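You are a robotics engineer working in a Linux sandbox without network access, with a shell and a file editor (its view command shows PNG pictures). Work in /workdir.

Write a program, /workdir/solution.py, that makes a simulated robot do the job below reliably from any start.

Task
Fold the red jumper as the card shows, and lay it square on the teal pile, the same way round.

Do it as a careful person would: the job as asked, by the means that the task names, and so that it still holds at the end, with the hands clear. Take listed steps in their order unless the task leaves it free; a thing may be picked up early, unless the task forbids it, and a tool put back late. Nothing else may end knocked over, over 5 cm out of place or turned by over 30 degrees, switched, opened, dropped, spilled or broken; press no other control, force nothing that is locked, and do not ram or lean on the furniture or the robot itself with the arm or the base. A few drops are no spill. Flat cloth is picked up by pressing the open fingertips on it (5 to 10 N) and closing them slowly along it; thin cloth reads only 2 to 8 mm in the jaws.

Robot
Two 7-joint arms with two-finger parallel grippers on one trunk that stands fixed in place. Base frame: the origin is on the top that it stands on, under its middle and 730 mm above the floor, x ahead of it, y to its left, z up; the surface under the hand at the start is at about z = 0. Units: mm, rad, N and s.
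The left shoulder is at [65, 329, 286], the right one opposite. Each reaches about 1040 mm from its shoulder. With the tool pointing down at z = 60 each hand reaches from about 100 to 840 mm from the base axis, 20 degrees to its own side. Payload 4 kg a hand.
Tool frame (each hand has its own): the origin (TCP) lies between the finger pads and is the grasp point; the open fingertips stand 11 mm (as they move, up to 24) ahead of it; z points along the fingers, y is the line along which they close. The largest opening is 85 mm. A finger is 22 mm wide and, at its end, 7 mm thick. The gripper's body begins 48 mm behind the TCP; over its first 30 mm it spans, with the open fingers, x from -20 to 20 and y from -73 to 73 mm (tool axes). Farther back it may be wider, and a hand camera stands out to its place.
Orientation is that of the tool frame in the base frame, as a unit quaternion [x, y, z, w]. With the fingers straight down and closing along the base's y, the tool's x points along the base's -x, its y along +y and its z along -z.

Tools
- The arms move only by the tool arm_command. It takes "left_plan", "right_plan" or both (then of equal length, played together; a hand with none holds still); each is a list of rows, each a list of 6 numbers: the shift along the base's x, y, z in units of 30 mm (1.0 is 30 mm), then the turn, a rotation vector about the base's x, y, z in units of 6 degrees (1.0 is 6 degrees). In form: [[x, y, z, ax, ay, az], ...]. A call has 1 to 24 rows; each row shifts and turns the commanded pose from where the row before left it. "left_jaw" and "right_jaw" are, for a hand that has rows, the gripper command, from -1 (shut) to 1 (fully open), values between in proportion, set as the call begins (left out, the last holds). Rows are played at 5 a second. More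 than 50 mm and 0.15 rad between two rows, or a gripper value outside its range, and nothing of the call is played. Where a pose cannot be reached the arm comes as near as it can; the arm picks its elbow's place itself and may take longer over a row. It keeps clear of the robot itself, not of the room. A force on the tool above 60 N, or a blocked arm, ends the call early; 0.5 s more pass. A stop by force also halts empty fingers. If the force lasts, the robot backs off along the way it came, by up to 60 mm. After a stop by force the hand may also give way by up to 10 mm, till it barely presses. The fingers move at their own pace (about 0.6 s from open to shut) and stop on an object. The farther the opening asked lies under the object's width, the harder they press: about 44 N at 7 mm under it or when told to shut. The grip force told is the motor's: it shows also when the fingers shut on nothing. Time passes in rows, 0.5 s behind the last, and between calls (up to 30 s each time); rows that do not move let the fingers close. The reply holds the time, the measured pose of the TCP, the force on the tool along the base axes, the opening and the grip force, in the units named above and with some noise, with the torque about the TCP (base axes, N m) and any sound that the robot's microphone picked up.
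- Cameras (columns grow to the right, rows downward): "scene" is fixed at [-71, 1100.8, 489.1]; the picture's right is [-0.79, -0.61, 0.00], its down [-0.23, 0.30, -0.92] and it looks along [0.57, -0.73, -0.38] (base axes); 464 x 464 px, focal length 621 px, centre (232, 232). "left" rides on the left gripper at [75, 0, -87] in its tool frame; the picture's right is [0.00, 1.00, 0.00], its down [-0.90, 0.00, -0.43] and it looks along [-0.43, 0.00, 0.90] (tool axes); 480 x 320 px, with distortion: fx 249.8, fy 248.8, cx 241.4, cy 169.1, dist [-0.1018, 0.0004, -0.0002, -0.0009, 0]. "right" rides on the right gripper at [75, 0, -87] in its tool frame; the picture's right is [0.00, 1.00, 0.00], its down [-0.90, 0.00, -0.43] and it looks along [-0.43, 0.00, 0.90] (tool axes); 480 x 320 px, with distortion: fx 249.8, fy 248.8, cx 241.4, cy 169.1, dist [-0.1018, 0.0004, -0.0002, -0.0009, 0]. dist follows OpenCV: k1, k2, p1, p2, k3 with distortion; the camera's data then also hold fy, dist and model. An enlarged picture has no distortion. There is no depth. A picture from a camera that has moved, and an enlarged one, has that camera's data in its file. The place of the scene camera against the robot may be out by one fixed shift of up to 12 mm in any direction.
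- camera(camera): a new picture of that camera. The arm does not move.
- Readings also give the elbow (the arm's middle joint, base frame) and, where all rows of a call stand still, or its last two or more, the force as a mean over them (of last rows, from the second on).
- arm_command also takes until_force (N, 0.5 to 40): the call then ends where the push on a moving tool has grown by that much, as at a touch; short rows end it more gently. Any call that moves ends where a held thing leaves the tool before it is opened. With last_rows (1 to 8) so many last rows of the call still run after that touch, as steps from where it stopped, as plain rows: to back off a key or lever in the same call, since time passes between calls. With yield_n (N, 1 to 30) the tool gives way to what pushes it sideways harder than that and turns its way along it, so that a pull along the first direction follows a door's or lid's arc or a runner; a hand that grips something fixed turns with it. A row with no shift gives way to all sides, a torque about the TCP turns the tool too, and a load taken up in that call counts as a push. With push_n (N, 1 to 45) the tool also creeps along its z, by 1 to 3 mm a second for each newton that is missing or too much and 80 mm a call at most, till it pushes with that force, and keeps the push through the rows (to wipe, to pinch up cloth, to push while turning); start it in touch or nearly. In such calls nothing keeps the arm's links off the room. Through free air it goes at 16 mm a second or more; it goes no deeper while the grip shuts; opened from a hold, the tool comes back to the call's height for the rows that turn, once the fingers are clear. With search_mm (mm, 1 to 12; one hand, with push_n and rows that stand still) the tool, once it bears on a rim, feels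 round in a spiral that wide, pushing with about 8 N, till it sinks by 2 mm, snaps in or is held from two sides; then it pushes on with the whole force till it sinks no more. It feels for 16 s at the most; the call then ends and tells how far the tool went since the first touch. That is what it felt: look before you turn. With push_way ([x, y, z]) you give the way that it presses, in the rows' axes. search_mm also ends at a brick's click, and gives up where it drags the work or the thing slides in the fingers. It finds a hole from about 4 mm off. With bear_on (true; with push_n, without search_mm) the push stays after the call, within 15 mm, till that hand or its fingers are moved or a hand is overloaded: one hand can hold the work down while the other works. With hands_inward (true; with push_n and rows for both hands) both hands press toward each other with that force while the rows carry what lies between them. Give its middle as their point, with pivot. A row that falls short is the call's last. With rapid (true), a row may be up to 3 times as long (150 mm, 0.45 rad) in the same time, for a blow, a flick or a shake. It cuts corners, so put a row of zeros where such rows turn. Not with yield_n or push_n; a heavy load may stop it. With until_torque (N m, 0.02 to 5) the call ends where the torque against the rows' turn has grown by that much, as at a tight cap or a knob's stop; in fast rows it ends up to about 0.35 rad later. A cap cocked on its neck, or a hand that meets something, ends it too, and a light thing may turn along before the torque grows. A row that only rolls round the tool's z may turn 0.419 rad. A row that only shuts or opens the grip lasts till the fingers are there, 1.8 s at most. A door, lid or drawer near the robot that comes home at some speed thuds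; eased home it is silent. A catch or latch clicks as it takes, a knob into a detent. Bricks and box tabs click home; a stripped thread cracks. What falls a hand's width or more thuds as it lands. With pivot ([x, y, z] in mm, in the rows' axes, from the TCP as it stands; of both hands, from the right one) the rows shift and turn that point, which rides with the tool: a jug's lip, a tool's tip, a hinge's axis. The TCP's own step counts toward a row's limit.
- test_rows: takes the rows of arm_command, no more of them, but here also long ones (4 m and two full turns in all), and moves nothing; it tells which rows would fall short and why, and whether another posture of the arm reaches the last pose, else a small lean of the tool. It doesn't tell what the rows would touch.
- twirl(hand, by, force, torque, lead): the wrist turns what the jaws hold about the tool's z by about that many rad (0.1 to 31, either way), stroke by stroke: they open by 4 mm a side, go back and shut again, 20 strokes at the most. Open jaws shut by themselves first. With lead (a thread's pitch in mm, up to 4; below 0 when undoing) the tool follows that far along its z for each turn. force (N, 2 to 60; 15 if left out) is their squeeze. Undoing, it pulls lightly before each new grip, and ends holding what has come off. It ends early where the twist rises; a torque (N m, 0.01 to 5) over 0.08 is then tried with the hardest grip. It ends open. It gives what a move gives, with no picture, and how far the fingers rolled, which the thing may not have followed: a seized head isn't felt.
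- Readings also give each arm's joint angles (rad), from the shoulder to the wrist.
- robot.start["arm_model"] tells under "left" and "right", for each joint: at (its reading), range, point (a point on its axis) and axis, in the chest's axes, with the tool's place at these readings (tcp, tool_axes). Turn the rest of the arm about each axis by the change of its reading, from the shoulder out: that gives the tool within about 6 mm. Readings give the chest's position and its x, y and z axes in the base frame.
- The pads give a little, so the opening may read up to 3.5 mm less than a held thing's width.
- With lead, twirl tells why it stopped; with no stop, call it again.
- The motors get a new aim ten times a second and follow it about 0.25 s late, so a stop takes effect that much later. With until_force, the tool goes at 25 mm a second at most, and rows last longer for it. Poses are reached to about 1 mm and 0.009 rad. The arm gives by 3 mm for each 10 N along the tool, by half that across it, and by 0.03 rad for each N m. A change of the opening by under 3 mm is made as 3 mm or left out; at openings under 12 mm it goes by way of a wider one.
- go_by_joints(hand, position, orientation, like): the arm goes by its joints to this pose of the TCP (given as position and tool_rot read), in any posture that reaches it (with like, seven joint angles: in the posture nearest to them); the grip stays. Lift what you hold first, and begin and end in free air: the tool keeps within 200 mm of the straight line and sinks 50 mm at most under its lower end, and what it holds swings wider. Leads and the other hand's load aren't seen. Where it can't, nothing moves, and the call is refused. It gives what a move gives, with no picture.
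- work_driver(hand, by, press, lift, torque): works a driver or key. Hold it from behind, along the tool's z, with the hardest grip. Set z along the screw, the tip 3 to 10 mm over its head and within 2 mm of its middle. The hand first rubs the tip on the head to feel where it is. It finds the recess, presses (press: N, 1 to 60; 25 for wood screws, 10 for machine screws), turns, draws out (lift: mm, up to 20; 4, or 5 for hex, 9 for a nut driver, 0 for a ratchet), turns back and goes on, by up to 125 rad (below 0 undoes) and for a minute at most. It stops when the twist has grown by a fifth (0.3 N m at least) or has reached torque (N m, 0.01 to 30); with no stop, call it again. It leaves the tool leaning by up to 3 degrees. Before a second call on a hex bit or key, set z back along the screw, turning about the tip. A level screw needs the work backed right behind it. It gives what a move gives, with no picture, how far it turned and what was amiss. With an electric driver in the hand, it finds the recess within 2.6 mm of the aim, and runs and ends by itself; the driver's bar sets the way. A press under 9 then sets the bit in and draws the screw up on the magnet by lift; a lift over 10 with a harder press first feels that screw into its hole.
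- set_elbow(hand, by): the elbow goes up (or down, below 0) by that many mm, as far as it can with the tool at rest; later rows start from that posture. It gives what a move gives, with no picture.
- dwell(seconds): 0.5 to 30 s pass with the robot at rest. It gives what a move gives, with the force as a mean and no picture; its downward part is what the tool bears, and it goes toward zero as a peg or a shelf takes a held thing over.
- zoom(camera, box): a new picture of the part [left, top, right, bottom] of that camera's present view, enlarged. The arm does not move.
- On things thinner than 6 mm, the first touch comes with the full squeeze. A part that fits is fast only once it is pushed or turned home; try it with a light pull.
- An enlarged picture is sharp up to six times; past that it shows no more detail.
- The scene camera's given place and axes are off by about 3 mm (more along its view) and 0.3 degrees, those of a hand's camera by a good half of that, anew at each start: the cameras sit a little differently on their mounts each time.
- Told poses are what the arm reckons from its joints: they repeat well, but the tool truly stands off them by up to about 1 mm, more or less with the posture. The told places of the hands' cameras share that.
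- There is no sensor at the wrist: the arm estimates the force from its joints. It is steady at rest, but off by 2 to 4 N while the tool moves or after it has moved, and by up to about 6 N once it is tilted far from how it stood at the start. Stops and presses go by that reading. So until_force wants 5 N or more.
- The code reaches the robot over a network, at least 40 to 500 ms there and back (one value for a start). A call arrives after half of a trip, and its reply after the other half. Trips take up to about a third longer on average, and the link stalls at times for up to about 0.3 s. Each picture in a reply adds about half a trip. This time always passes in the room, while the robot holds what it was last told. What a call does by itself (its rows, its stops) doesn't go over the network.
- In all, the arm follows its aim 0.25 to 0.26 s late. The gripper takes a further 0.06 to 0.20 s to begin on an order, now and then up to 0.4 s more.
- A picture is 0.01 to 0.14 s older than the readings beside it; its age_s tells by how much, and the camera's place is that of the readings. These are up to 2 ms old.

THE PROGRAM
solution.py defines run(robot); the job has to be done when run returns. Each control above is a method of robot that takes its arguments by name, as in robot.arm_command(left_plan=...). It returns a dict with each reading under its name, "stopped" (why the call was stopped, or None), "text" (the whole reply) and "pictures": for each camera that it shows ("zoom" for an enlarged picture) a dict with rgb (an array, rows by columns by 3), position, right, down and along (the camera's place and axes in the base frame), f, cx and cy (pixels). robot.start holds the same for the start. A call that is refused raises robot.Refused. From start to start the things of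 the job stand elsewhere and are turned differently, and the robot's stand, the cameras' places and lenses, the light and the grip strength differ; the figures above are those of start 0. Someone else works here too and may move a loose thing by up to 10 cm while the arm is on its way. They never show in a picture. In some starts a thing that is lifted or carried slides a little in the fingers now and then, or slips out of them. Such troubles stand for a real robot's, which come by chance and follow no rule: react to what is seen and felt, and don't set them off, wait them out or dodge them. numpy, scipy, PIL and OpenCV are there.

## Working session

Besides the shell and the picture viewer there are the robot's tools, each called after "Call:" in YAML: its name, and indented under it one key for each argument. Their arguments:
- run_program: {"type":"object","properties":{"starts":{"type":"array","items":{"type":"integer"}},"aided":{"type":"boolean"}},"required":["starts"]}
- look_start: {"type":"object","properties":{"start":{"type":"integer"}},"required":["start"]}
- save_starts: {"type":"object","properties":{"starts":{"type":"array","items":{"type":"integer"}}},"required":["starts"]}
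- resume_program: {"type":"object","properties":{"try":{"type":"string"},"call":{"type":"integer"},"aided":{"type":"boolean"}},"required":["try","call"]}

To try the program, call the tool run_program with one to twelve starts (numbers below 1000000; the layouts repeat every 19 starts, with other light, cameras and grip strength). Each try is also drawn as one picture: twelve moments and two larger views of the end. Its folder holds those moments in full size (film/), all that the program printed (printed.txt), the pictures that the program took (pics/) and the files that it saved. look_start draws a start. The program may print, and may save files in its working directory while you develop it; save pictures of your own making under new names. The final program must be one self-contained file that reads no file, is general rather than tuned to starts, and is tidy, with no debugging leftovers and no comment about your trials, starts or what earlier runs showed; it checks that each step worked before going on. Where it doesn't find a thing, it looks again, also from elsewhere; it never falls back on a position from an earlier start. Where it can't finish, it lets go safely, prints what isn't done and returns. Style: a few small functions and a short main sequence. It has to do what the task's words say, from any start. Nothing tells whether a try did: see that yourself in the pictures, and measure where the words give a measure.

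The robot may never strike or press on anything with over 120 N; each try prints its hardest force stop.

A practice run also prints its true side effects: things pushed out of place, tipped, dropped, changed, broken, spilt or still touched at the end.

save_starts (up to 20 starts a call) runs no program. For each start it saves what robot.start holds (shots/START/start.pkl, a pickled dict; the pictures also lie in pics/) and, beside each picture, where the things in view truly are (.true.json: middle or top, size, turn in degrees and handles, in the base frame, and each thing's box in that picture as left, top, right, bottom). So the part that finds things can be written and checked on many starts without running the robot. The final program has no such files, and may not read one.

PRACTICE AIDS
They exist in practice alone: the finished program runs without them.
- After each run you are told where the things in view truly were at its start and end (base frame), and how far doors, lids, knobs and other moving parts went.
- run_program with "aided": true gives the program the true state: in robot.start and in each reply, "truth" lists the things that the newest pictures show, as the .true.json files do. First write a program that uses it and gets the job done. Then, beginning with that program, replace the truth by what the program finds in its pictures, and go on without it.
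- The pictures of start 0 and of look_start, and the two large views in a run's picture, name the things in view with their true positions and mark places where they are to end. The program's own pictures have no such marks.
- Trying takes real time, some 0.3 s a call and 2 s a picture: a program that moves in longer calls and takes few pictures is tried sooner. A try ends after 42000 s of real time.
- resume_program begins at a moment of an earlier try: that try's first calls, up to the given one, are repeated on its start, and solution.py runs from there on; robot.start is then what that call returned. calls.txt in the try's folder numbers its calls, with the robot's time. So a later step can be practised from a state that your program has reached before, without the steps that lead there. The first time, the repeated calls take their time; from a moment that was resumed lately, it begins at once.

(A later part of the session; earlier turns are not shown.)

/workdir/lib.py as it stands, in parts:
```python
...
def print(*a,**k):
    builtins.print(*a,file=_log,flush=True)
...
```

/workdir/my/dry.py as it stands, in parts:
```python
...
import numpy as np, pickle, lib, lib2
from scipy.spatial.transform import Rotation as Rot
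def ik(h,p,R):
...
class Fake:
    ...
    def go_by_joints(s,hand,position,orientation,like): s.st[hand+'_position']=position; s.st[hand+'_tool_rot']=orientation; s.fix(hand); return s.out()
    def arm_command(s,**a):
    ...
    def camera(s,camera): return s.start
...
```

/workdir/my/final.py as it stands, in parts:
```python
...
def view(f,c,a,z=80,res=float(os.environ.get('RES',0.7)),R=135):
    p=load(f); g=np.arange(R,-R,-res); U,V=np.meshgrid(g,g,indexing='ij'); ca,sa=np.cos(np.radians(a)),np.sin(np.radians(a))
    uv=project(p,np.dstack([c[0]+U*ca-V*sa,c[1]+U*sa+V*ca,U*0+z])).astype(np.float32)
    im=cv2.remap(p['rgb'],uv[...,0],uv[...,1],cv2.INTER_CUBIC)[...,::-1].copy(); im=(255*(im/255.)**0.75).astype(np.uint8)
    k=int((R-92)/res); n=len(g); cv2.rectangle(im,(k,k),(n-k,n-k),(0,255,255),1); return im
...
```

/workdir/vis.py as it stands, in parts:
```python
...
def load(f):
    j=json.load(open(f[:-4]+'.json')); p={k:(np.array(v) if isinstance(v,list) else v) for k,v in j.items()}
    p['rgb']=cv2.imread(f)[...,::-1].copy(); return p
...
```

View /workdir/my/m.png

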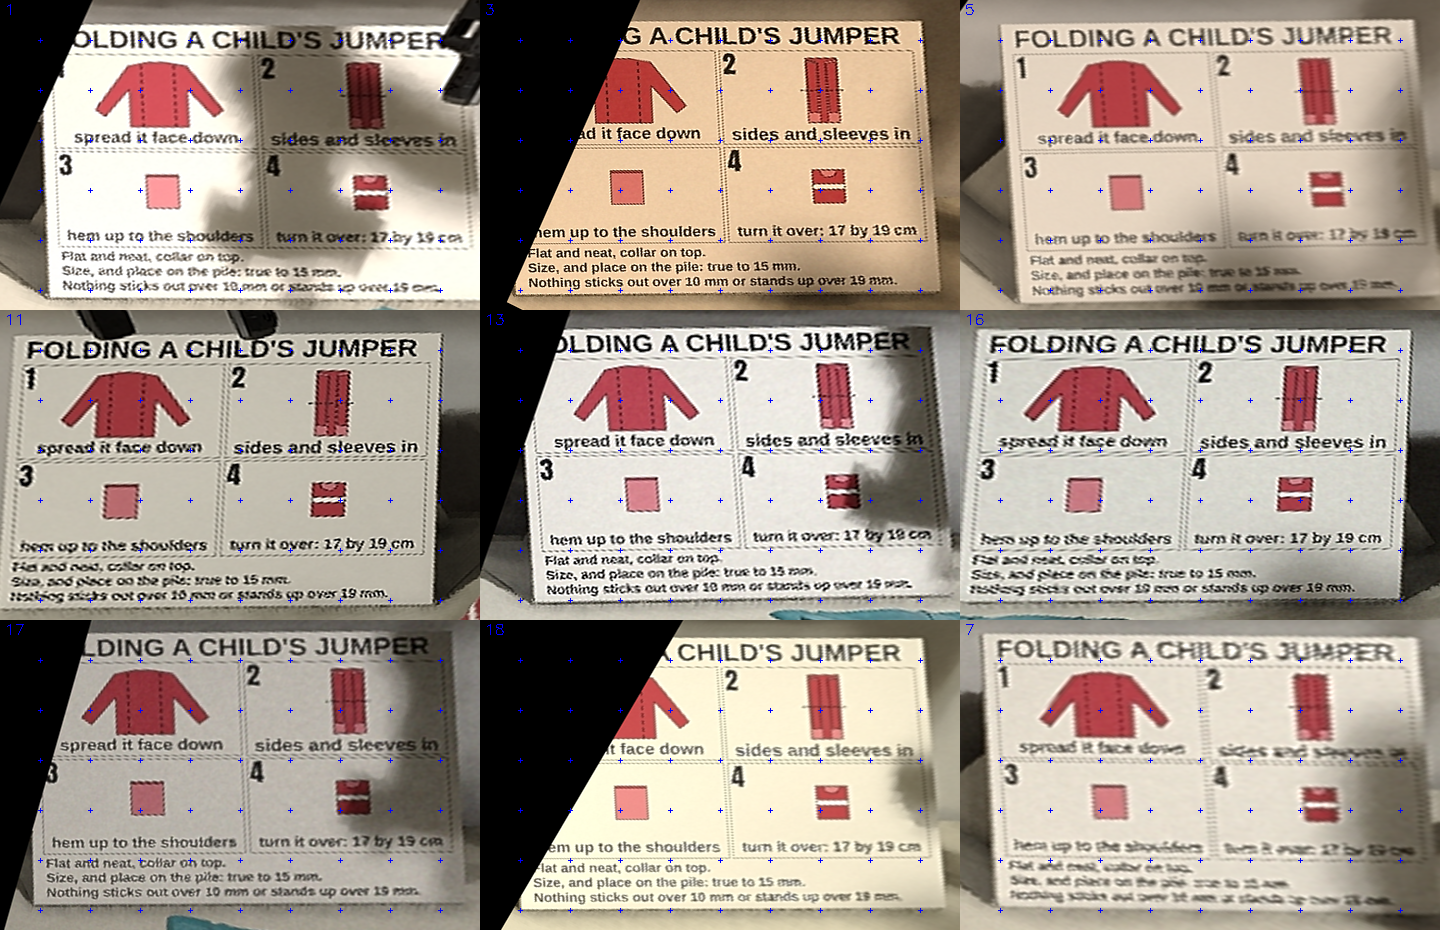

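```bash
mkdir -p /workdir/src; cd /workdir; cat > src/a_motion.py <<'E'
"""Folds the red jumper as the card shows and lays it on the teal pile.

Lengths are in mm and angles in degrees. A pose is that of the shut fingertips:
x, y, z, the heading of the hand's camera, and how far the tool points off the
vertical along x and y. On the jumper, u runs from the neck to the hem and v to
the robot's left.
"""
import cv2
import numpy as np
from scipy.spatial.transform import Rotation

HANDS = ('left', 'right')
SIDE = {'left': 1, 'right': -1}
OTHER = {'left': 'right', 'right': 'left'}

UPPER_ARM, FOREARM, HAND, TIP = 421, 314, 334, 24
CARD_HALF, CARD_HEIGHT, CARD_SLOPE = 210, 265, 0.5
CARD_TO_WALL, SHELF_DEPTH, SHELF_HEIGHT = 211, 250, 608


class Trouble(Exception):
    """A step did not work."""


# ---------------------------------------------------------------- geometry

def unit(angle):
    return np.array([np.cos(np.radians(angle)), np.sin(np.radians(angle))])


def bearing(vector):
    return np.degrees(np.arctan2(vector[1], vector[0]))


def wrap(angle, period=360):
    return (angle + period / 2) % period - period / 2


def length(vectors):
    return np.linalg.norm(vectors, axis=-1, keepdims=True)


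class Frame:
    """Axes u, v on the table."""

    def __init__(self, origin, angle):
        self.origin, self.angle = np.array(origin, float), angle
        self.u, self.v = unit(angle), unit(angle + 90)

    def at(self, u, v):
        return self.origin + u * self.u + v * self.v

    def local(self, points):
        return (points - self.origin) @ np.array([self.u, self.v]).T


def pose(xy, z, heading, lean=(0, 0)):
    return np.array([*xy, z, heading, *lean], float)


def shifted(p, xy=(0, 0), z=0):
    return p + pose(xy, z, 0)


def rotation(p):
    lean = np.stack([p[..., 5], -p[..., 4], 0 * p[..., 4]], -1)
    turn = Rotation.from_rotvec(p[..., 3:4] * [0, 0, 1], degrees=True)
    return Rotation.from_rotvec(lean, degrees=True) * turn * Rotation.from_quat([1, 0, 0, 0])


def shoulder(hand):
    return np.array([60, 330 * SIDE[hand], 286.0])


def elbow_at(hand, wrist, swing):
    """Where the elbow is when it is swung outward by that angle from its highest place."""
    reach = length(wrist - shoulder(hand))
    along = (wrist - shoulder(hand)) / reach
    out = np.cross([0, 0, 1], along)
    out /= length(out)
    foot = (UPPER_ARM ** 2 - FOREARM ** 2 + reach ** 2) / (2 * reach)
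    radius = np.sqrt(np.maximum(UPPER_ARM ** 2 - foot ** 2, 1))
    up, aside = unit(swing)
    return shoulder(hand) + foot * along + radius * (up * np.cross(along, out) + aside * SIDE[hand] * out)


def joint_angles(hand, p, swing):
    wrist = p[:3] - rotation(p).apply([0, 0, HAND])
    elbow = elbow_at(hand, wrist, swing)
    upper = elbow - shoulder(hand)
    ahead = np.sign(upper[:2] @ (wrist - shoulder(hand))[:2])
    j1, j2 = np.radians(bearing(ahead * upper)), ahead * np.arccos(upper[2] / UPPER_ARM)
    link = Rotation.from_euler('ZY', [j1, j2])
    fore = link.inv().apply(wrist - elbow)
    j3, j4 = np.radians(bearing(fore)), np.arccos(fore[2] / length(fore)[0])
    link = link * Rotation.from_euler('ZY', [j3, j4])
    j5, j6, j7 = (link.inv() * rotation(p)).as_euler('ZYZ')
    k = SIDE[hand]
    return np.array([-k * j1, j2, k * j3, j4, k * j5, j6, k * wrap(j7 - np.pi, 2 * np.pi)])


# ---------------------------------------------------------------- moving

class Arms:
    """Moves the hands along paths and keeps wrists and elbows clear of the room."""

    def __init__(self, robot):
        self.robot, self.state = robot, robot.start
        self.card = None
        self.heading = {}
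        for hand in HANDS:
            azimuth = bearing(np.array(self.state[hand + '_position']) - shoulder(hand))
            self.heading[hand] = azimuth - SIDE[hand] * np.degrees(self.state[hand + '_joint angles'][6])

    @property
    def wall(self):
        return self.card[0] + CARD_TO_WALL

    def pose(self, hand):
        tool = Rotation.from_quat(self.state[hand + '_tool_rot'])
        axis = tool.apply([0, 0, 1])
        lean = unit(bearing(axis)) * np.degrees(np.arccos(np.clip(-axis[2], -1, 1)))
        upright = Rotation.from_rotvec([-lean[1], lean[0], 0], degrees=True) * tool
        heading = self.heading[hand] + wrap(bearing(upright.apply([1, 0, 0])) - self.heading[hand])
        return np.array([*(self.state[hand + '_position'] + TIP * axis), heading, *lean])

    def width(self, hand):
        return self.state[hand + '_width']

    def wrist_push(self, hand, tips, wrist, other_wrist):
        """The shift that takes the wrist into reach and away from all that it could meet."""
        reach = length(wrist - shoulder(hand))
        push = (wrist - shoulder(hand)) / reach * (np.clip(reach, 262, 722) - reach)
        x, y, z = wrist.T
        push[:, 0] -= np.maximum(x - (self.wall - 66), 0)
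        push[:, 0] -= np.maximum(np.minimum(x - (self.wall - SHELF_DEPTH - 70), 3 * (z - (SHELF_HEIGHT - 68))), 0)
        before_card = self.card[0] + CARD_SLOPE * np.minimum(z, CARD_HEIGHT) - x
        depth = np.min([85 - before_card, 2 * (CARD_HEIGHT + 70 - z), 2 * (CARD_HALF + 70 - abs(y - self.card[1]))], 0)
        push[:, 0] -= np.maximum(depth, 0)
        for part, room in ((0.4, 135), (1, 175)):
            off = (tips + part * (wrist - tips) - shoulder(OTHER[hand])) * [1, 1, 0]
            push[:, :1] += np.maximum(room - length(off), 0) / part
        off = wrist - other_wrist
        return push + off / length(off) * np.maximum(175 - length(off), 0) / 2

    def eased(self, paths):
        """The tool's turns along the paths, leant no more than the wrists need."""
        count = len(next(iter(paths.values())))
        both = {h: paths.get(h, np.tile(self.pose(h), (count, 1))) for h in HANDS}
        wanted = {h: -rotation(both[h]).apply([0, 0, 1]) for h in HANDS}
        wrist = {h: both[h][:, :3] + HAND * wanted[h] for h in HANDS}
        for _ in range(150):
            for h, path in paths.items():
                tips = path[1:, :3]
                back = wrist[h][1:] + 0.6 * self.wrist_push(h, tips, wrist[h][1:], wrist[OTHER[h]][1:]) - tips
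                wrist[h][1:] = tips + HAND * back / length(back)
        turns = {}
        for h, path in paths.items():
            back = (wrist[h] - path[:, :3]) / HAND
            least = np.c_[np.cross(wanted[h], back), 1 + (wanted[h] * back).sum(1)]
            turns[h] = Rotation.from_quat(least) * rotation(path)
        return turns

    def swing(self, hand):
        p = self.pose(hand)
        wrist = p[:3] - rotation(p).apply([0, 0, HAND])
        return min(range(-90, 91, 2), key=lambda a: length(elbow_at(hand, wrist, a) - self.state[hand + '_elbow']))

    def rows(self, goals, step, turn):
        """Places and turns of the tool, one for each row, through the goals."""
        knots = len(next(iter(goals.values())))
        fine = np.linspace(0, knots, 24 * knots + 1)
        paths = {h: np.array([np.interp(fine, range(knots + 1), c) for c in np.vstack([self.pose(h), g]).T]).T
                 for h, g in goals.items()}
        turns = self.eased(paths)
        places = {h: paths[h][:, :3] - turns[h].apply([0, 0, TIP]) for h in paths}
        cost = [length(np.diff(places[h], axis=0))[:, 0] / step for h in paths]
        cost += [np.degrees((turns[h][1:] * turns[h][:-1].inv()).magnitude()) / turn for h in paths]
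        clock = np.r_[0, np.cumsum(np.max(cost, 0) + 1e-6)]
        stops = clock[::24]
        ticks = np.concatenate([[0]] + [np.linspace(a, b, int(np.ceil(b - a)) + 1)[1:] for a, b in zip(stops, stops[1:])])
        return {h: (np.array([np.interp(ticks, clock, c) for c in places[h].T]).T,
                    Slerp(clock, turns[h])(np.minimum(ticks, clock[-1]))) for h in paths}

    def move(self, goals, jaw=None, step=48, turn=8):
        """Takes each hand in goals through its pose or list of poses, both in step."""
        goals = {h: np.reshape(g, (-1, 6)) for h, g in goals.items()}
        rows = self.rows(goals, step, turn)
        count = len(next(iter(rows.values()))[0]) - 1
        size = -(-count // -(-count // 24))
        for first in range(0, count, size):
            call, last = {}, min(first + size, count)
            for h, (places, turns) in rows.items():
                spins = (turns[first + 1:last + 1] * turns[first:last].inv()).as_rotvec(degrees=True)
                call[h + '_plan'] = np.c_[np.diff(places[first:last + 1], axis=0) / 30, spins / 6].tolist()
                if jaw is not None:
                    call[h + '_jaw'] = jaw / 42.5 - 1
            self.state = self.robot.arm_command(**call)
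            for h, (places, turns) in rows.items():
                for aim in turns[first + 1:last + 1].apply([1, 0, 0]):
                    self.heading[h] += wrap(bearing(aim) - self.heading[h])
            miss = max(length(places[last] - self.state[h + '_position'])[0] for h, (places, _) in rows.items())
            if miss > 30:
                raise Trouble(f"a move ended {miss:.0f} mm short ({self.state['stopped'] or 'out of reach'})")

    def hold(self, hands, jaw):
        self.move({h: self.pose(h) for h in hands}, jaw)

    def unwind(self, hand, swing=8):
        """Brings a free arm into its plain posture, elbow up."""
        p = self.pose(hand)
        like = joint_angles(hand, p, swing)
        if abs(like - self.state[hand + '_joint angles']).max() > 0.45:
            self.state = self.robot.go_by_joints(hand=hand, position=self.state[hand + '_position'],
                                                 orientation=self.state[hand + '_tool_rot'], like=like.tolist())

    def picture(self, camera):
        return self.robot.camera(camera=camera)['pictures'][camera]
E
sed -i 's/from scipy.spatial.transform import Rotation$/from scipy.spatial.transform import Rotation, Slerp/' src/a_motion.py
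cat > src/b_vision.py <<'E'


# ---------------------------------------------------------------- seeing

GRID = np.stack(np.meshgrid(np.arange(0, 780, 2.0), np.arange(-640, 900, 2.0), indexing='ij'), -1)


def project(picture, points):
    off = points - np.array(picture['position'])
    depth = np.maximum(off @ picture['along'], 1e-3)
    x, y = off @ picture['right'] / depth, off @ picture['down'] / depth
    k1, k2, p1, p2, k3 = picture.get('dist', np.zeros(5))
    r = np.minimum(x * x + y * y, 2.5)
    gain = 1 + r * (k1 + r * (k2 + r * k3))
    x, y = x * gain + 2 * p1 * x * y + p2 * (r + 2 * x * x), y * gain + p1 * (r + 2 * y * y) + 2 * p2 * x * y
    return picture['cx'] + picture['f'] * x, picture['cy'] + picture.get('fy', picture['f']) * y


def redness(picture):
    """Above zero on red cloth and below it on teal, whatever the light."""
    rgb = cv2.GaussianBlur(picture['rgb'].astype(np.float32), (0, 0), 0.7)
    rgb *= 150 / np.percentile(rgb[:190].reshape(-1, 3), 60, axis=0)
    return (rgb[..., 0] - rgb[..., 1]) / (rgb.sum(-1) + 25)


def sample(picture, image, xy, z):
    """The image's values at a grid of places; 0 where they are out of view."""
    points = np.dstack([xy, np.broadcast_to(z, xy.shape[:2])])
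    column, row = (a.astype(np.float32) for a in project(picture, points))
    return cv2.remap(image, column, row, cv2.INTER_LINEAR)


def largest_patch(mask, gap=3):
    """The table points of the largest connected part of a mask on GRID."""
    mask = cv2.morphologyEx(mask.astype(np.uint8), cv2.MORPH_CLOSE, np.ones((gap, gap), np.uint8))
    count, labels, stats, _ = cv2.connectedComponentsWithStats(mask)
    return GRID[labels == 1 + np.argmax(stats[1:, 4])] if count > 1 else np.empty((0, 2))


def find_card(pictures):
    """The middle of the card's foot, from its four red figures, and how well they fit."""
    feet = GRID[120::2, 320::2]
    figures = [(y, z) for y in (-108, -92, 92, 108) for z in (93, 113, 180, 215)]
    blanks = [(y, z) for y in (-160, -45, 0, 45, 160) for z in (103, 160)] + [(y, z) for y in (-100, 100) for z in (60, 143)]
    score = 0
    for picture in pictures:
        red = np.clip(redness(picture) / 0.12, 0, 1).astype(np.float32)
        for spots, sign in ((figures, 1), (blanks, -1)):
            score += sign * np.mean([sample(picture, red, feet + [CARD_SLOPE * z, y], z) for y, z in spots], 0)
    score = cv2.GaussianBlur(score, (0, 0), 1.5)
    return feet[np.unravel_index(np.argmax(score), score.shape)], score.max()
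E
cat src/a_motion.py src/b_vision.py > core.py; python3 - <<'E'
import pickle,numpy as np,time
from core import *
C={0:(558,605),1:(610,670),2:(554,309),3:(605,410),5:(557,318),6:(614,325),7:(459,474),9:(610,702),11:(607,362),12:(555,346),13:(606,684),14:(561,670),15:(606,446),16:(604,428),17:(610,620),18:(563,459)}
for k in range(19):
    s=pickle.load(open(f'shots/{k}/start.pkl','rb')); p=s['pictures']['scene']; t=time.time()
    c,sc=find_card([p]); r=redness(p)
    near=GRID[...,0]<c[0]+170
    heap=largest_patch((sample(p,r,GRID,45)>0.17)&near&(GRID[...,1]<c[1]-200)); pile=largest_patch(sample(p,r,GRID,40)<-0.08,9)
    print(k,c,round(float(sc),2),(c+[76,0]-C[k]) if k in C else '','heap',heap.mean(0).round(),len(heap),'pile',pile.mean(0).round(),len(pile),round(time.time()-t,2))
    class R: start=s
    a=Arms(R)
    print('     ',[ (a.swing(h),(joint_angles(h,a.pose(h),a.swing(h))-s[h+'_joint angles']).round(1).tolist()) for h in HANDS])
E
```

```text
0 [476. 600.] 0.87 [-6. -5.] heap [353. 141.] 7359 pile [279. 631.] 8199 0.09
      [(50, [-3.1, 1.1, -3.1, -0.0, -0.0, 0.0, -0.0]), (4, [-0.0, -0.0, -0.1, 0.0, 0.0, -0.0, -0.0])]
1 [520. 656.] 0.87 [-14. -14.] heap [453. 306.] 8772 pile [303. 691.] 9102 0.08
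      [(-4, [-0.0, 0.0, -0.0, -0.0, 0.0, 0.0, -0.0]), (0, [-0.0, 0.0, -0.1, -0.0, 0.0, 0.0, -0.0])]
2 [476. 280.] 0.86 [ -2. -29.] heap [371. -43.] 6886 pile [298. 381.] 4167 0.07
      [(4, [-0.0, -0.0, -0.1, 0.0, 0.0, 0.0, -0.0]), (28, [-0.1, -0.0, -0.1, 0.0, -0.0, 0.0, -0.0])]
3 [536. 400.] 0.88 [  7. -10.] heap [516.  51.] 7746 pile [330. 446.] 7363 0.07
      [(12, [-0.0, -0.0, -0.0, 0.0, 0.0, 0.0, -0.0]), (18, [-0.1, -0.0, -0.1, 0.0, 0.0, 0.0, -0.0])]
4 [332. 708.] 0.9  heap [279. 313.] 7252 pile [110. 742.] 8566 0.07
      [(24, [0.1, 0.0, 0.0, -0.0, 0.0, 0.0, -0.0]), (-48, [-0.0, 0.0, -0.0, -0.0, -0.0, -0.0, -0.0])]
5 [476. 300.] 0.8 [ -5. -18.] heap [406. -88.] 7216 pile [282. 368.] 8749 0.07
      [(6, [-0.1, -0.0, -0.1, 0.0, 0.0, 0.0, -0.0]), (44, [-3.1, 1.0, -3.1, -0.0, -0.0, 0.0, -0.0])]
6 [528. 304.] 0.63 [-10. -21.] heap [460. -82.] 8032 pile [322. 289.] 9394 0.07
      [(12, [-0.0, -0.0, -0.1, 0.0, 0.0, 0.0, -0.0]), (46, [-3.1, 1.0, -3.1, -0.0, -0.0, 0.0, -0.0])]
7 [388. 456.] 0.8 [  5. -18.] heap [353.  90.] 7156 pile [190. 517.] 9092 0.07
      [(4, [-0.1, -0.0, -0.1, 0.0, 0.0, -0.0, -0.0]), (-44, [3.2, 1.3, 3.1, 0.0, -3.2, 2.6, 3.1])]
8 [532. 416.] 0.88  heap [474.   8.] 6985 pile [331. 485.] 8182 0.07
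      [(6, [-0.1, -0.0, -0.1, 0.0, 0.0, 0.0, -0.0]), (28, [-0.1, -0.0, -0.1, 0.0, -0.0, 0.0, -0.0])]
9 [548. 696.] 0.9 [14. -6.] heap [450. 291.] 7166 pile [330. 707.] 8673 0.07
      [(-2, [-0.2, 0.0, -0.2, -0.0, 0.0, -0.0, -0.0]), (0, [-0.0, 0.0, -0.1, -0.0, 0.0, -0.0, -0.0])]
10 [432. 684.] 0.73  heap [404. 241.] 8615 pile [252. 614.] 7402 0.07
      [(24, [0.1, 0.0, 0.0, -0.0, 0.0, 0.0, -0.0]), (0, [-0.0, 0.0, -0.1, -0.0, 0.0, 0.0, -0.0])]
11 [524. 368.] 0.88 [-7.  6.] heap [421. -15.] 6945 pile [348. 367.] 5482 0.07
      [(6, [-0.1, -0.0, -0.1, 0.0, 0.0, 0.0, -0.0]), (22, [-0.0, -0.0, -0.1, 0.0, -0.0, 0.0, -0.0])]
12 [480. 336.] 0.62 [  1. -10.] heap [388. -64.] 7200 pile [279. 402.] 7719 0.07
      [(6, [-0.1, -0.0, -0.1, 0.0, 0.0, 0.0, -0.0]), (28, [-0.1, -0.0, -0.1, 0.0, -0.0, 0.0, -0.0])]
13 [548. 652.] 0.88 [ 18. -32.] heap [472. 305.] 9731 pile [306. 668.] 10007 0.07
      [(-10, [-0.0, 0.0, -0.1, -0.0, 0.0, -0.0, -0.0]), (2, [-0.0, 0.0, -0.1, 0.0, 0.0, -0.0, -0.0])]
14 [488. 644.] 0.83 [  3. -26.] heap [422. 192.] 7929 pile [271. 660.] 8659 0.07
      [(-4, [-0.1, 0.0, -0.1, -0.0, 0.0, 0.0, -0.0]), (2, [-0.1, 0.0, -0.1, -0.0, 0.0, 0.0, -0.0])]
15 [528. 432.] 0.66 [ -2. -14.] heap [527. -49.] 7545 pile [324. 413.] 8745 0.07
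      [(14, [-0.0, -0.0, -0.1, 0.0, 0.0, 0.0, -0.0]), (18, [-0.1, -0.0, -0.1, 0.0, 0.0, 0.0, -0.0])]
16 [528. 436.] 0.84 [0. 8.] heap [495.  22.] 10108 pile [343. 398.] 4586 0.07
      [(10, [-0.1, -0.0, -0.1, 0.0, 0.0, 0.0, -0.0]), (18, [-0.1, -0.0, -0.1, 0.0, 0.0, 0.0, -0.0])]
17 [556. 600.] 0.88 [ 22. -20.] heap [506. 219.] 8787 pile [328. 694.] 8107 0.07
      [(-14, [-0.1, 0.0, -0.1, -0.0, 0.0, -0.0, -0.0]), (4, [-0.0, -0.0, -0.1, 0.0, 0.0, 0.0, -0.0])]
18 [500. 436.] 0.76 [ 13. -23.] heap [402.  90.] 7944 pile [287. 427.] 9154 0.06
      [(2, [-0.1, -0.0, -0.1, 0.0, 0.0, 0.0, -0.0]), (6, [-0.2, 0.0, -0.2, 0.0, 0.0, 0.0, -0.0])]
```

```bash
cd /workdir; cat > src/z_dev.py <<'E'


# ================================================================ dev
import os, time, builtins, traceback
START=int(os.getcwd().split('start')[-1].split('_')[0]) if 'start' in os.getcwd() else int(os.environ.get('START',17))
_log=open('log.txt','a') if 'start' in os.getcwd() else None
_t0=time.time()
np.set_printoptions(suppress=True,precision=1,linewidth=200)
def say(*a): builtins.print(*a,file=_log,flush=True)
def log(arms,tag,q=False):
    r=arms.state
    say(f"[{tag}] t={r['time_s']} real={time.time()-_t0:.0f}",*[f"{h[0]}:{arms.pose(h).round().astype(int).tolist()} F{np.round(r[h+'_wrist_force']).astype(int).tolist()} w{r[h+'_width']} sw{arms.swing(h)}" for h in HANDS])
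    if q:
        for h in HANDS: say('     ',h,r[h+'_joint angles'],r[h+'_elbow'])
def truth(r,name='red jumper'):
    for t in r.get('truth',[]):
        if t['name']==name: return t
class Spy:
    def __init__(s,robot): s.r=robot; s.start=robot.start; s.Refused=robot.Refused; s.known={}; s.n=0
    def __getattr__(s,name):
        def call(**kw):
            r=getattr(s.r,name)(**kw)
            for t in r.get('truth',[]): s.known[t['name']]=t
            bad=[f'{k}: {v}' for k,v in r.items() if 'out of reach' in k]
            if r.get('stopped') or bad: say('   TROUBLE',name,r.get('stopped'),bad,[(r[h+'_position'],r[h+'_joint angles'],r[h+'_elbow']) for h in HANDS])
            return r
        return call
def show_truth(arms):
    t=arms.robot.known.get('red jumper')
    if t: say('    truth',*[f"{k}={np.array(t[k]).astype(int).tolist()}" for k in ('centre','own_corners','neck','top_z') if k in t])
E
cat > src/x_air.py <<'E'
def look(arms,x,y,z=380):
    ways={}
    for h,k in SIDE.items():
        p=arms.pose(h)
        ways[h]=[shifted(p,z=max(110-p[2],0)),pose((np.clip(p[0],x-120,x),y+k*max(k*(p[1]-y),130)),max(p[2],170),90*k),pose((x,y+130*k),z,90*k,(0,6*k))]
    arms.move(ways,jaw=40)
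    for h in HANDS: arms.unwind(h)
    return [arms.picture(h) for h in HANDS]
def run(robot):
    arms=Arms(Spy(robot))
    try: air(arms)
    except Exception: say(traceback.format_exc())
def air(arms):
    scene=arms.state['pictures']['scene']; arms.card,fit=find_card([scene]); red=redness(scene)
    heap=largest_patch((sample(scene,red,GRID,45)>0.17)&(GRID[...,0]<arms.card[0]+170)&(GRID[...,1]<arms.card[1]-200)).mean(0)
    pile=largest_patch(sample(scene,red,GRID,40)<-0.08,9).mean(0); say('card',arms.card,'heap',heap,'pile',pile); log(arms,'start',1)
    ways={}
    for h in HANDS:
        p=arms.pose(h); ways[h]=pose((min(p[0],arms.wall-330),p[1]),200,p[3])
    arms.move(ways,jaw=40); log(arms,'back',1)
    for h in HANDS: arms.unwind(h)
    log(arms,'unwound',1)
    x=min(380,arms.wall-300)
    arms.move({'left':pose(pile+[38,-50],300,90,(20,12)),'right':pose((x,min(heap[1]-130,pile[1]-330)),260,-90)}); log(arms,'pile',1)
    arms.unwind('left'); arms.picture('left')
    look(arms,heap[0],heap[1],300); log(arms,'heap',1)
    yc=min(40,arms.card[1]-435)
    look(arms,x,yc); log(arms,'look',1)
    if arms.wall<670:
        arms.move({h:pose((x,yc+110*k),110,90*k) for h,k in SIDE.items()}); log(arms,'low',1)
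        for h in HANDS: arms.state=arms.robot.set_elbow(hand=h,by=-150); log(arms,'elbow',1)
        for xx in (150,x,x+70,x+140,arms.wall-75,x,150,x):
            arms.move({h:pose((xx,yc+110*k),110,90*k) for h,k in SIDE.items()}); log(arms,'x',1)
        arms.move({h:pose((x+60,yc+330*k),110,90*k) for h,k in SIDE.items()}); log(arms,'wide',1)
        arms.move({h:pose((x,yc+130*k),200,90*k) for h,k in SIDE.items()}); log(arms,'in',1)
        for h in HANDS: arms.unwind(h)
    t=arms.robot.known.get('folded teal jumper'); say('teal',t); say('card',arms.robot.known.get('folding card'))
    T=Frame(t['centre'][:2],t['yaw']+90) if t else Frame(pile,0)
    side={'left':-12,'right':10}
    def carry(way): arms.move({h:[pose(Frame(o,a).at(0,65*k),z,a+90,side[h]*unit(a+90)+r*unit(a)) for o,z,a,r in way] for h,k in SIDE.items()},step=35,turn=6)
    arms.move({h:pose((x-60,yc+140*k),170,90) for h,k in SIDE.items()})
    carry([((x-60,yc),110,0,0)]); log(arms,'pinch',1)
    carry([((x,yc),250,0,0),((max(x-40,250),(yc+T.origin[1])/2),260,T.angle/2,0),(T.at(-20,0),260,T.angle,0),(T.at(-88,0),230,T.angle,0)]); log(arms,'over',1); arms.picture('scene')
    carry([(T.at(-88+f*140,0),72+g*120,T.angle,-30*min(1.3*f,1)) for f,g in ((0.03,1),(0.3,0.83),(0.62,0.55),(0.88,0.24),(1,0))]); log(arms,'placed',1); arms.picture('scene')
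    carry([(T.at(80,0),78,T.angle,-30),(T.at(80,0),160,T.angle,-10)]); log(arms,'up',1)
E
cat src/a_motion.py src/b_vision.py src/z_dev.py src/x_air.py > solution.py
cat > my/dry.py <<'E'
"""dry run of solution.py against a fake robot: dry.py layout..."""
import sys,os; sys.path.insert(0,'/workdir')
import numpy as np, pickle
from scipy.spatial.transform import Rotation as Rot
import solution as S
class Fake:
    class Refused(Exception): pass
    def __init__(s,k):
        s.start=pickle.load(open(f'/workdir/shots/{k}/start.pkl','rb')); s.st=dict(s.start); s.n=0; s.sw={h:8 for h in S.HANDS}
    def out(s): s.st['stopped']=None; return dict(s.st)
    def fix(s,h):
        p=np.array(s.st[h+'_position']); R=Rot.from_quat(s.st[h+'_tool_rot']); w=p-R.apply([0,0,310]); a=S.Arms(s); a.state=s.st
        j=S.joint_angles(h,a.pose(h),s.sw[h]); s.st[h+'_joint angles']=j.round(2).tolist(); s.st[h+'_elbow']=S.elbow_at(h,w,s.sw[h]).round().tolist(); d=np.linalg.norm(w-S.shoulder(h))
        if d>733 or d<250 or abs(j[6])>2.9 or j[5]>2 or j[5]<0.1 or abs(j[4])>2.7: print('   KIN',h,p.round(),w.round(),round(d),j.round(2))
    def go_by_joints(s,hand,position,orientation,like): s.st[hand+'_position']=position; s.st[hand+'_tool_rot']=orientation; s.fix(hand); return s.out()
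    def set_elbow(s,hand,by): return s.out()
    def arm_command(s,**a):
        n=len(a.get('left_plan',a.get('right_plan'))); assert 1<=n<=24; s.n+=n
        for i in range(n):
            for h in S.HANDS:
                if h+'_plan' in a:
                    r=np.array(a[h+'_plan'][i]); assert np.linalg.norm(r[:3])*30<=50 and np.radians(np.linalg.norm(r[3:])*6)<=0.15,r
                    s.st[h+'_position']=(s.st[h+'_position']+r[:3]*30).tolist(); s.st[h+'_tool_rot']=(Rot.from_rotvec(r[3:]*6,degrees=True)*Rot.from_quat(s.st[h+'_tool_rot'])).as_quat().tolist(); s.fix(h)
        return s.out()
    def camera(s,camera): return s.start
if __name__=='__main__':
    for k in sys.argv[1:]:
        print('=====',k); f=Fake(k); S.run(f); print('rows',f.n)
E
python3 my/dry.py 17 4 7 2>&1 | grep -v "^      " | cut -c1-200
```

```text
===== 17
card [556. 600.] heap [505.8 218.8] pile [328.2 693.9]
[start] t=0.0 real=0 l:[421, 465, 294, 180, 0, 0] F[0, 0, 0] w85.2 sw-14 r:[375, -31, 290, 180, 0, 0] F[0, 0, 0] w85.2 sw4
   KIN left [421. 465. 271.] [420. 465. 581.] 485 [-0.7  0.2 -0.5  1.7  0.1  1.2 -2.9]
   KIN left [421. 465. 224.] [421. 465. 534.] 458 [-0.7  0.3 -0.4  1.8  0.1  1.1 -2.9]
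[back] t=0.0 real=0 l:[421, 465, 200, 180, 0, 0] F[0, 0, 0] w85.2 sw8 r:[375, -31, 200, 180, 0, 0] F[0, 0, 0] w85.2 sw8
[unwound] t=0.0 real=0 l:[421, 465, 200, 180, 0, 0] F[0, 0, 0] w85.2 sw8 r:[375, -31, 200, 180, 0, 0] F[0, 0, 0] w85.2 sw8
[pile] t=0.0 real=0 l:[366, 644, 300, 90, 20, 12] F[0, 0, 0] w85.2 sw8 r:[380, 89, 260, -90, 0, 0] F[0, 0, 0] w85.2 sw8
[heap] t=0.0 real=0 l:[506, 349, 300, 89, 10, 6] F[0, 0, 0] w85.2 sw8 r:[506, 89, 300, -89, 10, -6] F[0, 0, 0] w85.2 sw8
[look] t=0.0 real=0 l:[380, 170, 380, 90, 0, 6] F[0, 0, 0] w85.2 sw8 r:[380, -90, 380, -90, 0, -6] F[0, 0, 0] w85.2 sw8
teal None
card None
[pinch] t=0.0 real=0 l:[320, 105, 110, 90, 0, -12] F[0, 0, 0] w85.2 sw8 r:[320, -25, 110, 90, 0, 10] F[0, 0, 0] w85.2 sw8
[over] t=0.0 real=0 l:[240, 759, 230, 90, 0, -12] F[0, 0, 0] w85.2 sw8 r:[240, 629, 230, 90, 1, 54] F[0, 0, 0] w85.2 sw8
[placed] t=0.0 real=0 l:[380, 759, 72, 90, -30, -12] F[0, 0, 0] w85.2 sw8 r:[380, 629, 72, 71, 9, 63] F[0, 0, 0] w85.2 sw8
[up] t=0.0 real=1 l:[408, 759, 160, 90, -10, -12] F[0, 0, 0] w85.2 sw8 r:[408, 629, 160, 83, 17, 62] F[0, 0, 0] w85.2 sw8
rows 128
===== 4
card [332. 708.] heap [279.  312.7] pile [110.  741.7]
[start] t=0.0 real=1 l:[231, 297, 330, -180, 0, 0] F[0, 0, 0] w85.2 sw24 r:[460, 6, 211, 180, 0, 0] F[0, 0, 0] w85.2 sw-48
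[back] t=0.0 real=1 l:[213, 297, 200, -180, 0, 0] F[0, 0, 0] w85.2 sw8 r:[213, 6, 200, 180, 0, 0] F[0, 0, 0] w85.2 sw8
[unwound] t=0.0 real=1 l:[213, 297, 200, -180, 0, 0] F[0, 0, 0] w85.2 sw8 r:[213, 6, 200, 180, 0, 0] F[0, 0, 0] w85.2 sw8
   KIN right [242. 183. 284.] [223. 183. 593.] 620 [ 1.1  0.6 -0.2  1.1  0.2  1.4 -2.9]
[pile] t=0.0 real=1 l:[148, 692, 300, 90, 20, 12] F[0, 0, 0] w85.2 sw8 r:[243, 183, 260, -90, 3, 0] F[0, 0, 0] w85.2 sw8
   KIN right [242. 183. 284.] [223. 183. 593.] 620 [ 1.1  0.6 -0.2  1.1  0.2  1.4 -2.9]
   KIN right [242. 183. 284.] [223. 183. 593.] 620 [ 1.1  0.6 -0.2  1.1  0.2  1.4 -2.9]
   KIN right [242. 183. 284.] [223. 183. 593.] 620 [ 1.1  0.6 -0.2  1.1  0.2  1.4 -2.9]
   KIN right [242. 183. 284.] [223. 183. 593.] 620 [ 1.1  0.6 -0.2  1.1  0.2  1.4 -2.9]
   KIN right [247. 183. 291.] [223. 189. 600.] 628 [ 1.1  0.6 -0.2  1.1  0.2  1.5 -2.9]
   KIN right [253. 184. 297.] [223. 194. 606.] 635 [ 1.2  0.6 -0.2  1.1  0.2  1.5 -2.9]
   KIN right [258. 184. 304.] [223. 200. 611.] 643 [ 1.2  0.6 -0.2  1.   0.2  1.5 -2.9]
   KIN right [264. 184. 310.] [223. 206. 617.] 650 [ 1.2  0.6 -0.2  1.   0.3  1.6 -2.9]
   KIN right [269. 185. 317.] [223. 211. 622.] 658 [ 1.2  0.7 -0.2  0.9  0.3  1.6 -2.9]
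   KIN right [275. 185. 324.] [223. 217. 627.] 665 [ 1.2  0.7 -0.2  0.9  0.3  1.7 -2.9]
[heap] t=0.0 real=1 l:[279, 443, 300, 89, 10, 6] F[0, 0, 0] w85.2 sw8 r:[279, 183, 300, -89, 10, -6] F[0, 0, 0] w85.2 sw8
   KIN right [275. 185. 324.] [223. 217. 627.] 665 [ 1.2  0.7 -0.2  0.9  0.3  1.7 -2.9]
   KIN right [269. 139. 324.] [223. 166. 629.] 625 [ 1.1  0.5 -0.2  1.1  0.3  1.6 -2.9]
[look] t=0.0 real=1 l:[243, 170, 380, 90, 3, 6] F[0, 0, 0] w85.2 sw8 r:[243, -90, 380, -90, 3, -6] F[0, 0, 0] w85.2 sw8
[low] t=0.0 real=1 l:[243, 150, 110, 90, 0, 0] F[0, 0, 0] w85.2 sw8 r:[243, -70, 110, -90, 0, 0] F[0, 0, 0] w85.2 sw8
[elbow] t=0.0 real=1 l:[243, 150, 110, 90, 0, 0] F[0, 0, 0] w85.2 sw8 r:[243, -70, 110, -90, 0, 0] F[0, 0, 0] w85.2 sw8
[elbow] t=0.0 real=1 l:[243, 150, 110, 90, 0, 0] F[0, 0, 0] w85.2 sw8 r:[243, -70, 110, -90, 0, 0] F[0, 0, 0] w85.2 sw8
   KIN left [150. 149. 134.] [153. 143. 444.] 262 [ 0.2  0.1 -0.9  2.5  0.2  0.6 -2.9]
   KIN right [150. -70. 134.] [150. -70. 444.] 317 [ 0.8  0.2 -0.5  2.3  0.2  0.7 -3. ]
[x] t=0.0 real=1 l:[150, 150, 110, 90, -1, 1] F[0, 0, 0] w85.2 sw8 r:[150, -70, 110, -90, 0, 0] F[0, 0, 0] w85.2 sw8
[x] t=0.0 real=1 l:[243, 150, 110, 90, 0, 0] F[0, 0, 0] w85.2 sw8 r:[243, -70, 110, -90, 0, 0] F[0, 0, 0] w85.2 sw8
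[x] t=0.0 real=1 l:[313, 150, 110, 90, 0, 0] F[0, 0, 0] w85.2 sw8 r:[313, -70, 110, -90, 0, 0] F[0, 0, 0] w85.2 sw8
[x] t=0.0 real=1 l:[383, 150, 110, 90, 0, 0] F[0, 0, 0] w85.2 sw8 r:[383, -70, 110, -90, 0, 0] F[0, 0, 0] w85.2 sw8
[x] t=0.0 real=1 l:[468, 150, 110, 90, 0, 0] F[0, 0, 0] w85.2 sw8 r:[468, -70, 110, -90, 0, 0] F[0, 0, 0] w85.2 sw8
[x] t=0.0 real=1 l:[243, 150, 110, 90, 0, 0] F[0, 0, 0] w85.2 sw8 r:[243, -70, 110, -90, 0, 0] F[0, 0, 0] w85.2 sw8
   KIN left [150. 149. 134.] [153. 143. 444.] 262 [ 0.2  0.1 -0.9  2.5  0.2  0.6 -2.9]
   KIN right [150. -70. 134.] [150. -70. 444.] 317 [ 0.8  0.2 -0.5  2.3  0.2  0.7 -3. ]
[x] t=0.0 real=1 l:[150, 150, 110, 90, -1, 1] F[0, 0, 0] w85.2 sw8 r:[150, -70, 110, -90, 0, 0] F[0, 0, 0] w85.2 sw8
[x] t=0.0 real=1 l:[243, 150, 110, 90, 0, 0] F[0, 0, 0] w85.2 sw8 r:[243, -70, 110, -90, 0, 0] F[0, 0, 0] w85.2 sw8
[wide] t=0.0 real=1 l:[303, 370, 110, 90, 0, 0] F[0, 0, 0] w85.2 sw8 r:[303, -290, 110, -90, 0, 0] F[0, 0, 0] w85.2 sw8
[in] t=0.0 real=1 l:[243, 170, 200, 90, 0, 0] F[0, 0, 0] w85.2 sw8 r:[243, -90, 200, -90, 0, 0] F[0, 0, 0] w85.2 sw8
teal None
card None
[pinch] t=0.0 real=1 l:[183, 105, 110, 90, -1, -10] F[0, 0, 0] w85.2 sw8 r:[183, -25, 110, 90, 0, 10] F[0, 0, 0] w85.2 sw8
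   KIN right [ 58. 656. 242.] [214. 388. 254.] 735 [ 1.4  1.6 -0.1  0.  -1.4  0.7  1.1]
   KIN right [ 35. 657. 231.] [204. 397. 246.] 742 [ 1.4  1.6 -0.1  0.  -1.4  0.8  1.1]
[over] t=0.0 real=1 l:[22, 807, 230, 90, 0, -12] F[0, 0, 0] w85.2 sw8 r:[22, 677, 230, 95, -48, 73] F[0, 0, 0] w85.2 sw0
   KIN right [ 37. 657. 213.] [204. 396. 232.] 742 [ 1.4  1.6 -0.1  0.  -1.4  0.8  1.1]
   KIN right [ 39. 656. 194.] [204. 395. 218.] 743 [ 1.4  1.7 -0.2  0.  -1.4  0.8  1.1]
   KIN right [ 57. 656. 184.] [212. 389. 212.] 738 [ 1.4  1.7 -0.1  0.  -1.4  0.7  1.1]
   KIN right [ 75. 656. 174.] [218. 382. 206.] 734 [ 1.4  1.6 -0.1  0.1 -1.5  0.7  1.1]
[placed] t=0.0 real=1 l:[162, 807, 72, 90, -30, -12] F[0, 0, 0] w85.2 sw8 r:[162, 677, 72, 71, -16, 73] F[0, 0, 0] w85.2 sw8
[up] t=0.0 real=1 l:[190, 807, 160, 90, -10, -12] F[0, 0, 0] w85.2 sw8 r:[190, 677, 160, 85, -9, 67] F[0, 0, 0] w85.2 sw8
rows 175
===== 7
card [388. 456.] heap [353.2  90. ] pile [189.5 517.3]
[start] t=0.0 real=2 l:[325, 190, 211, -180, 0, 0] F[0, 0, 0] w85.2 sw4 r:[368, -76, 211, 180, 0, 0] F[0, 0, 0] w85.2 sw-44
[back] t=0.0 real=2 l:[269, 190, 200, -180, 0, 0] F[0, 0, 0] w85.2 sw8 r:[269, -76, 200, 180, 0, 0] F[0, 0, 0] w85.2 sw8
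[unwound] t=0.0 real=2 l:[269, 190, 200, -180, 0, 0] F[0, 0, 0] w85.2 sw8 r:[269, -76, 200, 180, 0, 0] F[0, 0, 0] w85.2 sw8
[pile] t=0.0 real=2 l:[228, 467, 300, 90, 20, 12] F[0, 0, 0] w85.2 sw8 r:[299, -40, 260, -90, 3, 0] F[0, 0, 0] w85.2 sw8
[heap] t=0.0 real=2 l:[353, 220, 300, 89, 13, 6] F[0, 0, 0] w85.2 sw8 r:[353, -40, 300, -89, 13, -6] F[0, 0, 0] w85.2 sw8
[look] t=0.0 real=2 l:[299, 151, 380, 90, 3, 6] F[0, 0, 0] w85.2 sw8 r:[299, -109, 380, -90, 3, -6] F[0, 0, 0] w85.2 sw8
[low] t=0.0 real=2 l:[299, 131, 110, 90, 0, 0] F[0, 0, 0] w85.2 sw8 r:[299, -89, 110, -90, 0, 0] F[0, 0, 0] w85.2 sw8
[elbow] t=0.0 real=2 l:[299, 131, 110, 90, 0, 0] F[0, 0, 0] w85.2 sw8 r:[299, -89, 110, -90, 0, 0] F[0, 0, 0] w85.2 sw8
[elbow] t=0.0 real=2 l:[299, 131, 110, 90, 0, 0] F[0, 0, 0] w85.2 sw8 r:[299, -89, 110, -90, 0, 0] F[0, 0, 0] w85.2 sw8
   KIN left [150. 131. 134.] [150. 131. 444.] 270 [ 0.4  0.1 -0.9  2.5  0.2  0.6 -3. ]
   KIN right [150. -89. 134.] [150. -89. 444.] 302 [ 0.7  0.2 -0.6  2.3  0.2  0.6 -3. ]
[x] t=0.0 real=2 l:[150, 131, 110, 90, 0, 0] F[0, 0, 0] w85.2 sw8 r:[150, -89, 110, -90, 0, 0] F[0, 0, 0] w85.2 sw8
[x] t=0.0 real=2 l:[299, 131, 110, 90, 0, 0] F[0, 0, 0] w85.2 sw8 r:[299, -89, 110, -90, 0, 0] F[0, 0, 0] w85.2 sw8
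[x] t=0.0 real=2 l:[369, 131, 110, 90, 0, 0] F[0, 0, 0] w85.2 sw8 r:[369, -89, 110, -90, 0, 0] F[0, 0, 0] w85.2 sw8
[x] t=0.0 real=2 l:[439, 131, 110, 90, 0, 0] F[0, 0, 0] w85.2 sw8 r:[439, -89, 110, -90, 0, 0] F[0, 0, 0] w85.2 sw8
[x] t=0.0 real=2 l:[524, 131, 110, 90, 0, 0] F[0, 0, 0] w85.2 sw8 r:[524, -89, 110, -90, 0, 0] F[0, 0, 0] w85.2 sw8
[x] t=0.0 real=2 l:[299, 131, 110, 90, 0, 0] F[0, 0, 0] w85.2 sw8 r:[299, -89, 110, -90, 0, 0] F[0, 0, 0] w85.2 sw8
   KIN left [150. 131. 134.] [150. 131. 444.] 270 [ 0.4  0.1 -0.9  2.5  0.2  0.6 -3. ]
   KIN right [150. -89. 134.] [150. -89. 444.] 302 [ 0.7  0.2 -0.6  2.3  0.2  0.6 -3. ]
[x] t=0.0 real=2 l:[150, 131, 110, 90, 0, 0] F[0, 0, 0] w85.2 sw8 r:[150, -89, 110, -90, 0, 0] F[0, 0, 0] w85.2 sw8
[x] t=0.0 real=2 l:[299, 131, 110, 90, 0, 0] F[0, 0, 0] w85.2 sw8 r:[299, -89, 110, -90, 0, 0] F[0, 0, 0] w85.2 sw8
[wide] t=0.0 real=2 l:[359, 351, 110, 90, 0, 0] F[0, 0, 0] w85.2 sw8 r:[359, -309, 110, -90, 0, 0] F[0, 0, 0] w85.2 sw8
[in] t=0.0 real=2 l:[299, 151, 200, 90, 0, 0] F[0, 0, 0] w85.2 sw8 r:[299, -109, 200, -90, 0, 0] F[0, 0, 0] w85.2 sw8
teal None
card None
[pinch] t=0.0 real=2 l:[239, 86, 110, 90, 0, -12] F[0, 0, 0] w85.2 sw8 r:[239, -44, 110, 90, 0, 10] F[0, 0, 0] w85.2 sw8
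[over] t=0.0 real=2 l:[102, 582, 230, 90, 0, -12] F[0, 0, 0] w85.2 sw8 r:[102, 452, 230, 93, -34, 23] F[0, 0, 0] w85.2 sw8
[placed] t=0.0 real=2 l:[242, 582, 72, 90, -30, -12] F[0, 0, 0] w85.2 sw8 r:[242, 452, 72, 86, -23, 24] F[0, 0, 0] w85.2 sw8
[up] t=0.0 real=2 l:[270, 582, 160, 90, -10, -12] F[0, 0, 0] w85.2 sw8 r:[270, 452, 160, 89, -6, 22] F[0, 0, 0] w85.2 sw8
rows 164
```

```bash
cd /workdir; python3 - <<'E'
s=open('src/x_air.py').read()
s=s.replace("""        p=arms.pose(h)
        ways[h]=[shifted(p,z=max(110-p[2],0)),pose((np.clip(p[0],x-120,x),y+k*max(k*(p[1]-y),130)),max(p[2],170),90*k),pose((x,y+130*k),z,90*k,(0,6*k))]""",
"""        p=arms.pose(h); hd=k*min(90,135+k*bearing([x-80,y-200*k]))
        ways[h]=[shifted(p,z=max(110-p[2],0)),pose((np.clip(p[0],x-120,x),y+k*max(k*(p[1]-y),130)),max(p[2],170),hd),pose((x,y+130*k),z,hd,(0,6*k))]""")
s=s.replace("260,-90)}); log(arms,'pile',1)","260,-60)}); log(arms,'pile',1)")
s=s.replace("110,90*k)","110,45*k)")
open('src/x_air.py','w').write(s)
E
cat src/a_motion.py src/b_vision.py src/z_dev.py src/x_air.py > solution.py; python3 my/dry.py 0 1 2 3 5 6 8 9 10 11 12 13 14 15 16 18 2>&1 | grep -E "KIN|===|Error" | cut -c1-200
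```

```text
===== 0
   KIN left [343. 306. 319.] [343. 306. 629.] 445 [ 1.2 -0.1  1.   1.9  0.1  1.3  2.9]
   KIN left [343. 306. 271.] [343. 306. 581.] 410 [ 1.6 -0.1  1.4  2.   0.1  1.2  2.9]
===== 1
===== 2
===== 3
===== 5
===== 6
===== 8
===== 9
   KIN right [390. 620.  83.] [316. 338. 189.] 722 [ 1.2  1.6 -0.1  0.4 -1.5  0.1  1.5]
   KIN right [403. 620.  85.] [320. 335. 173.] 722 [ 1.2  1.6 -0.1  0.4 -2.4  0.1  2.5]
   KIN right [404. 620. 107.] [326. 336. 205.] 722 [ 1.2  1.5 -0.1  0.4 -1.5  0.1  1.6]
   KIN right [404. 620. 128.] [328. 338. 232.] 722 [ 1.2  1.5 -0.1  0.4 -0.8  0.1  1. ]
===== 10
===== 11
===== 12
===== 13
===== 14
===== 15
===== 16
===== 18
```

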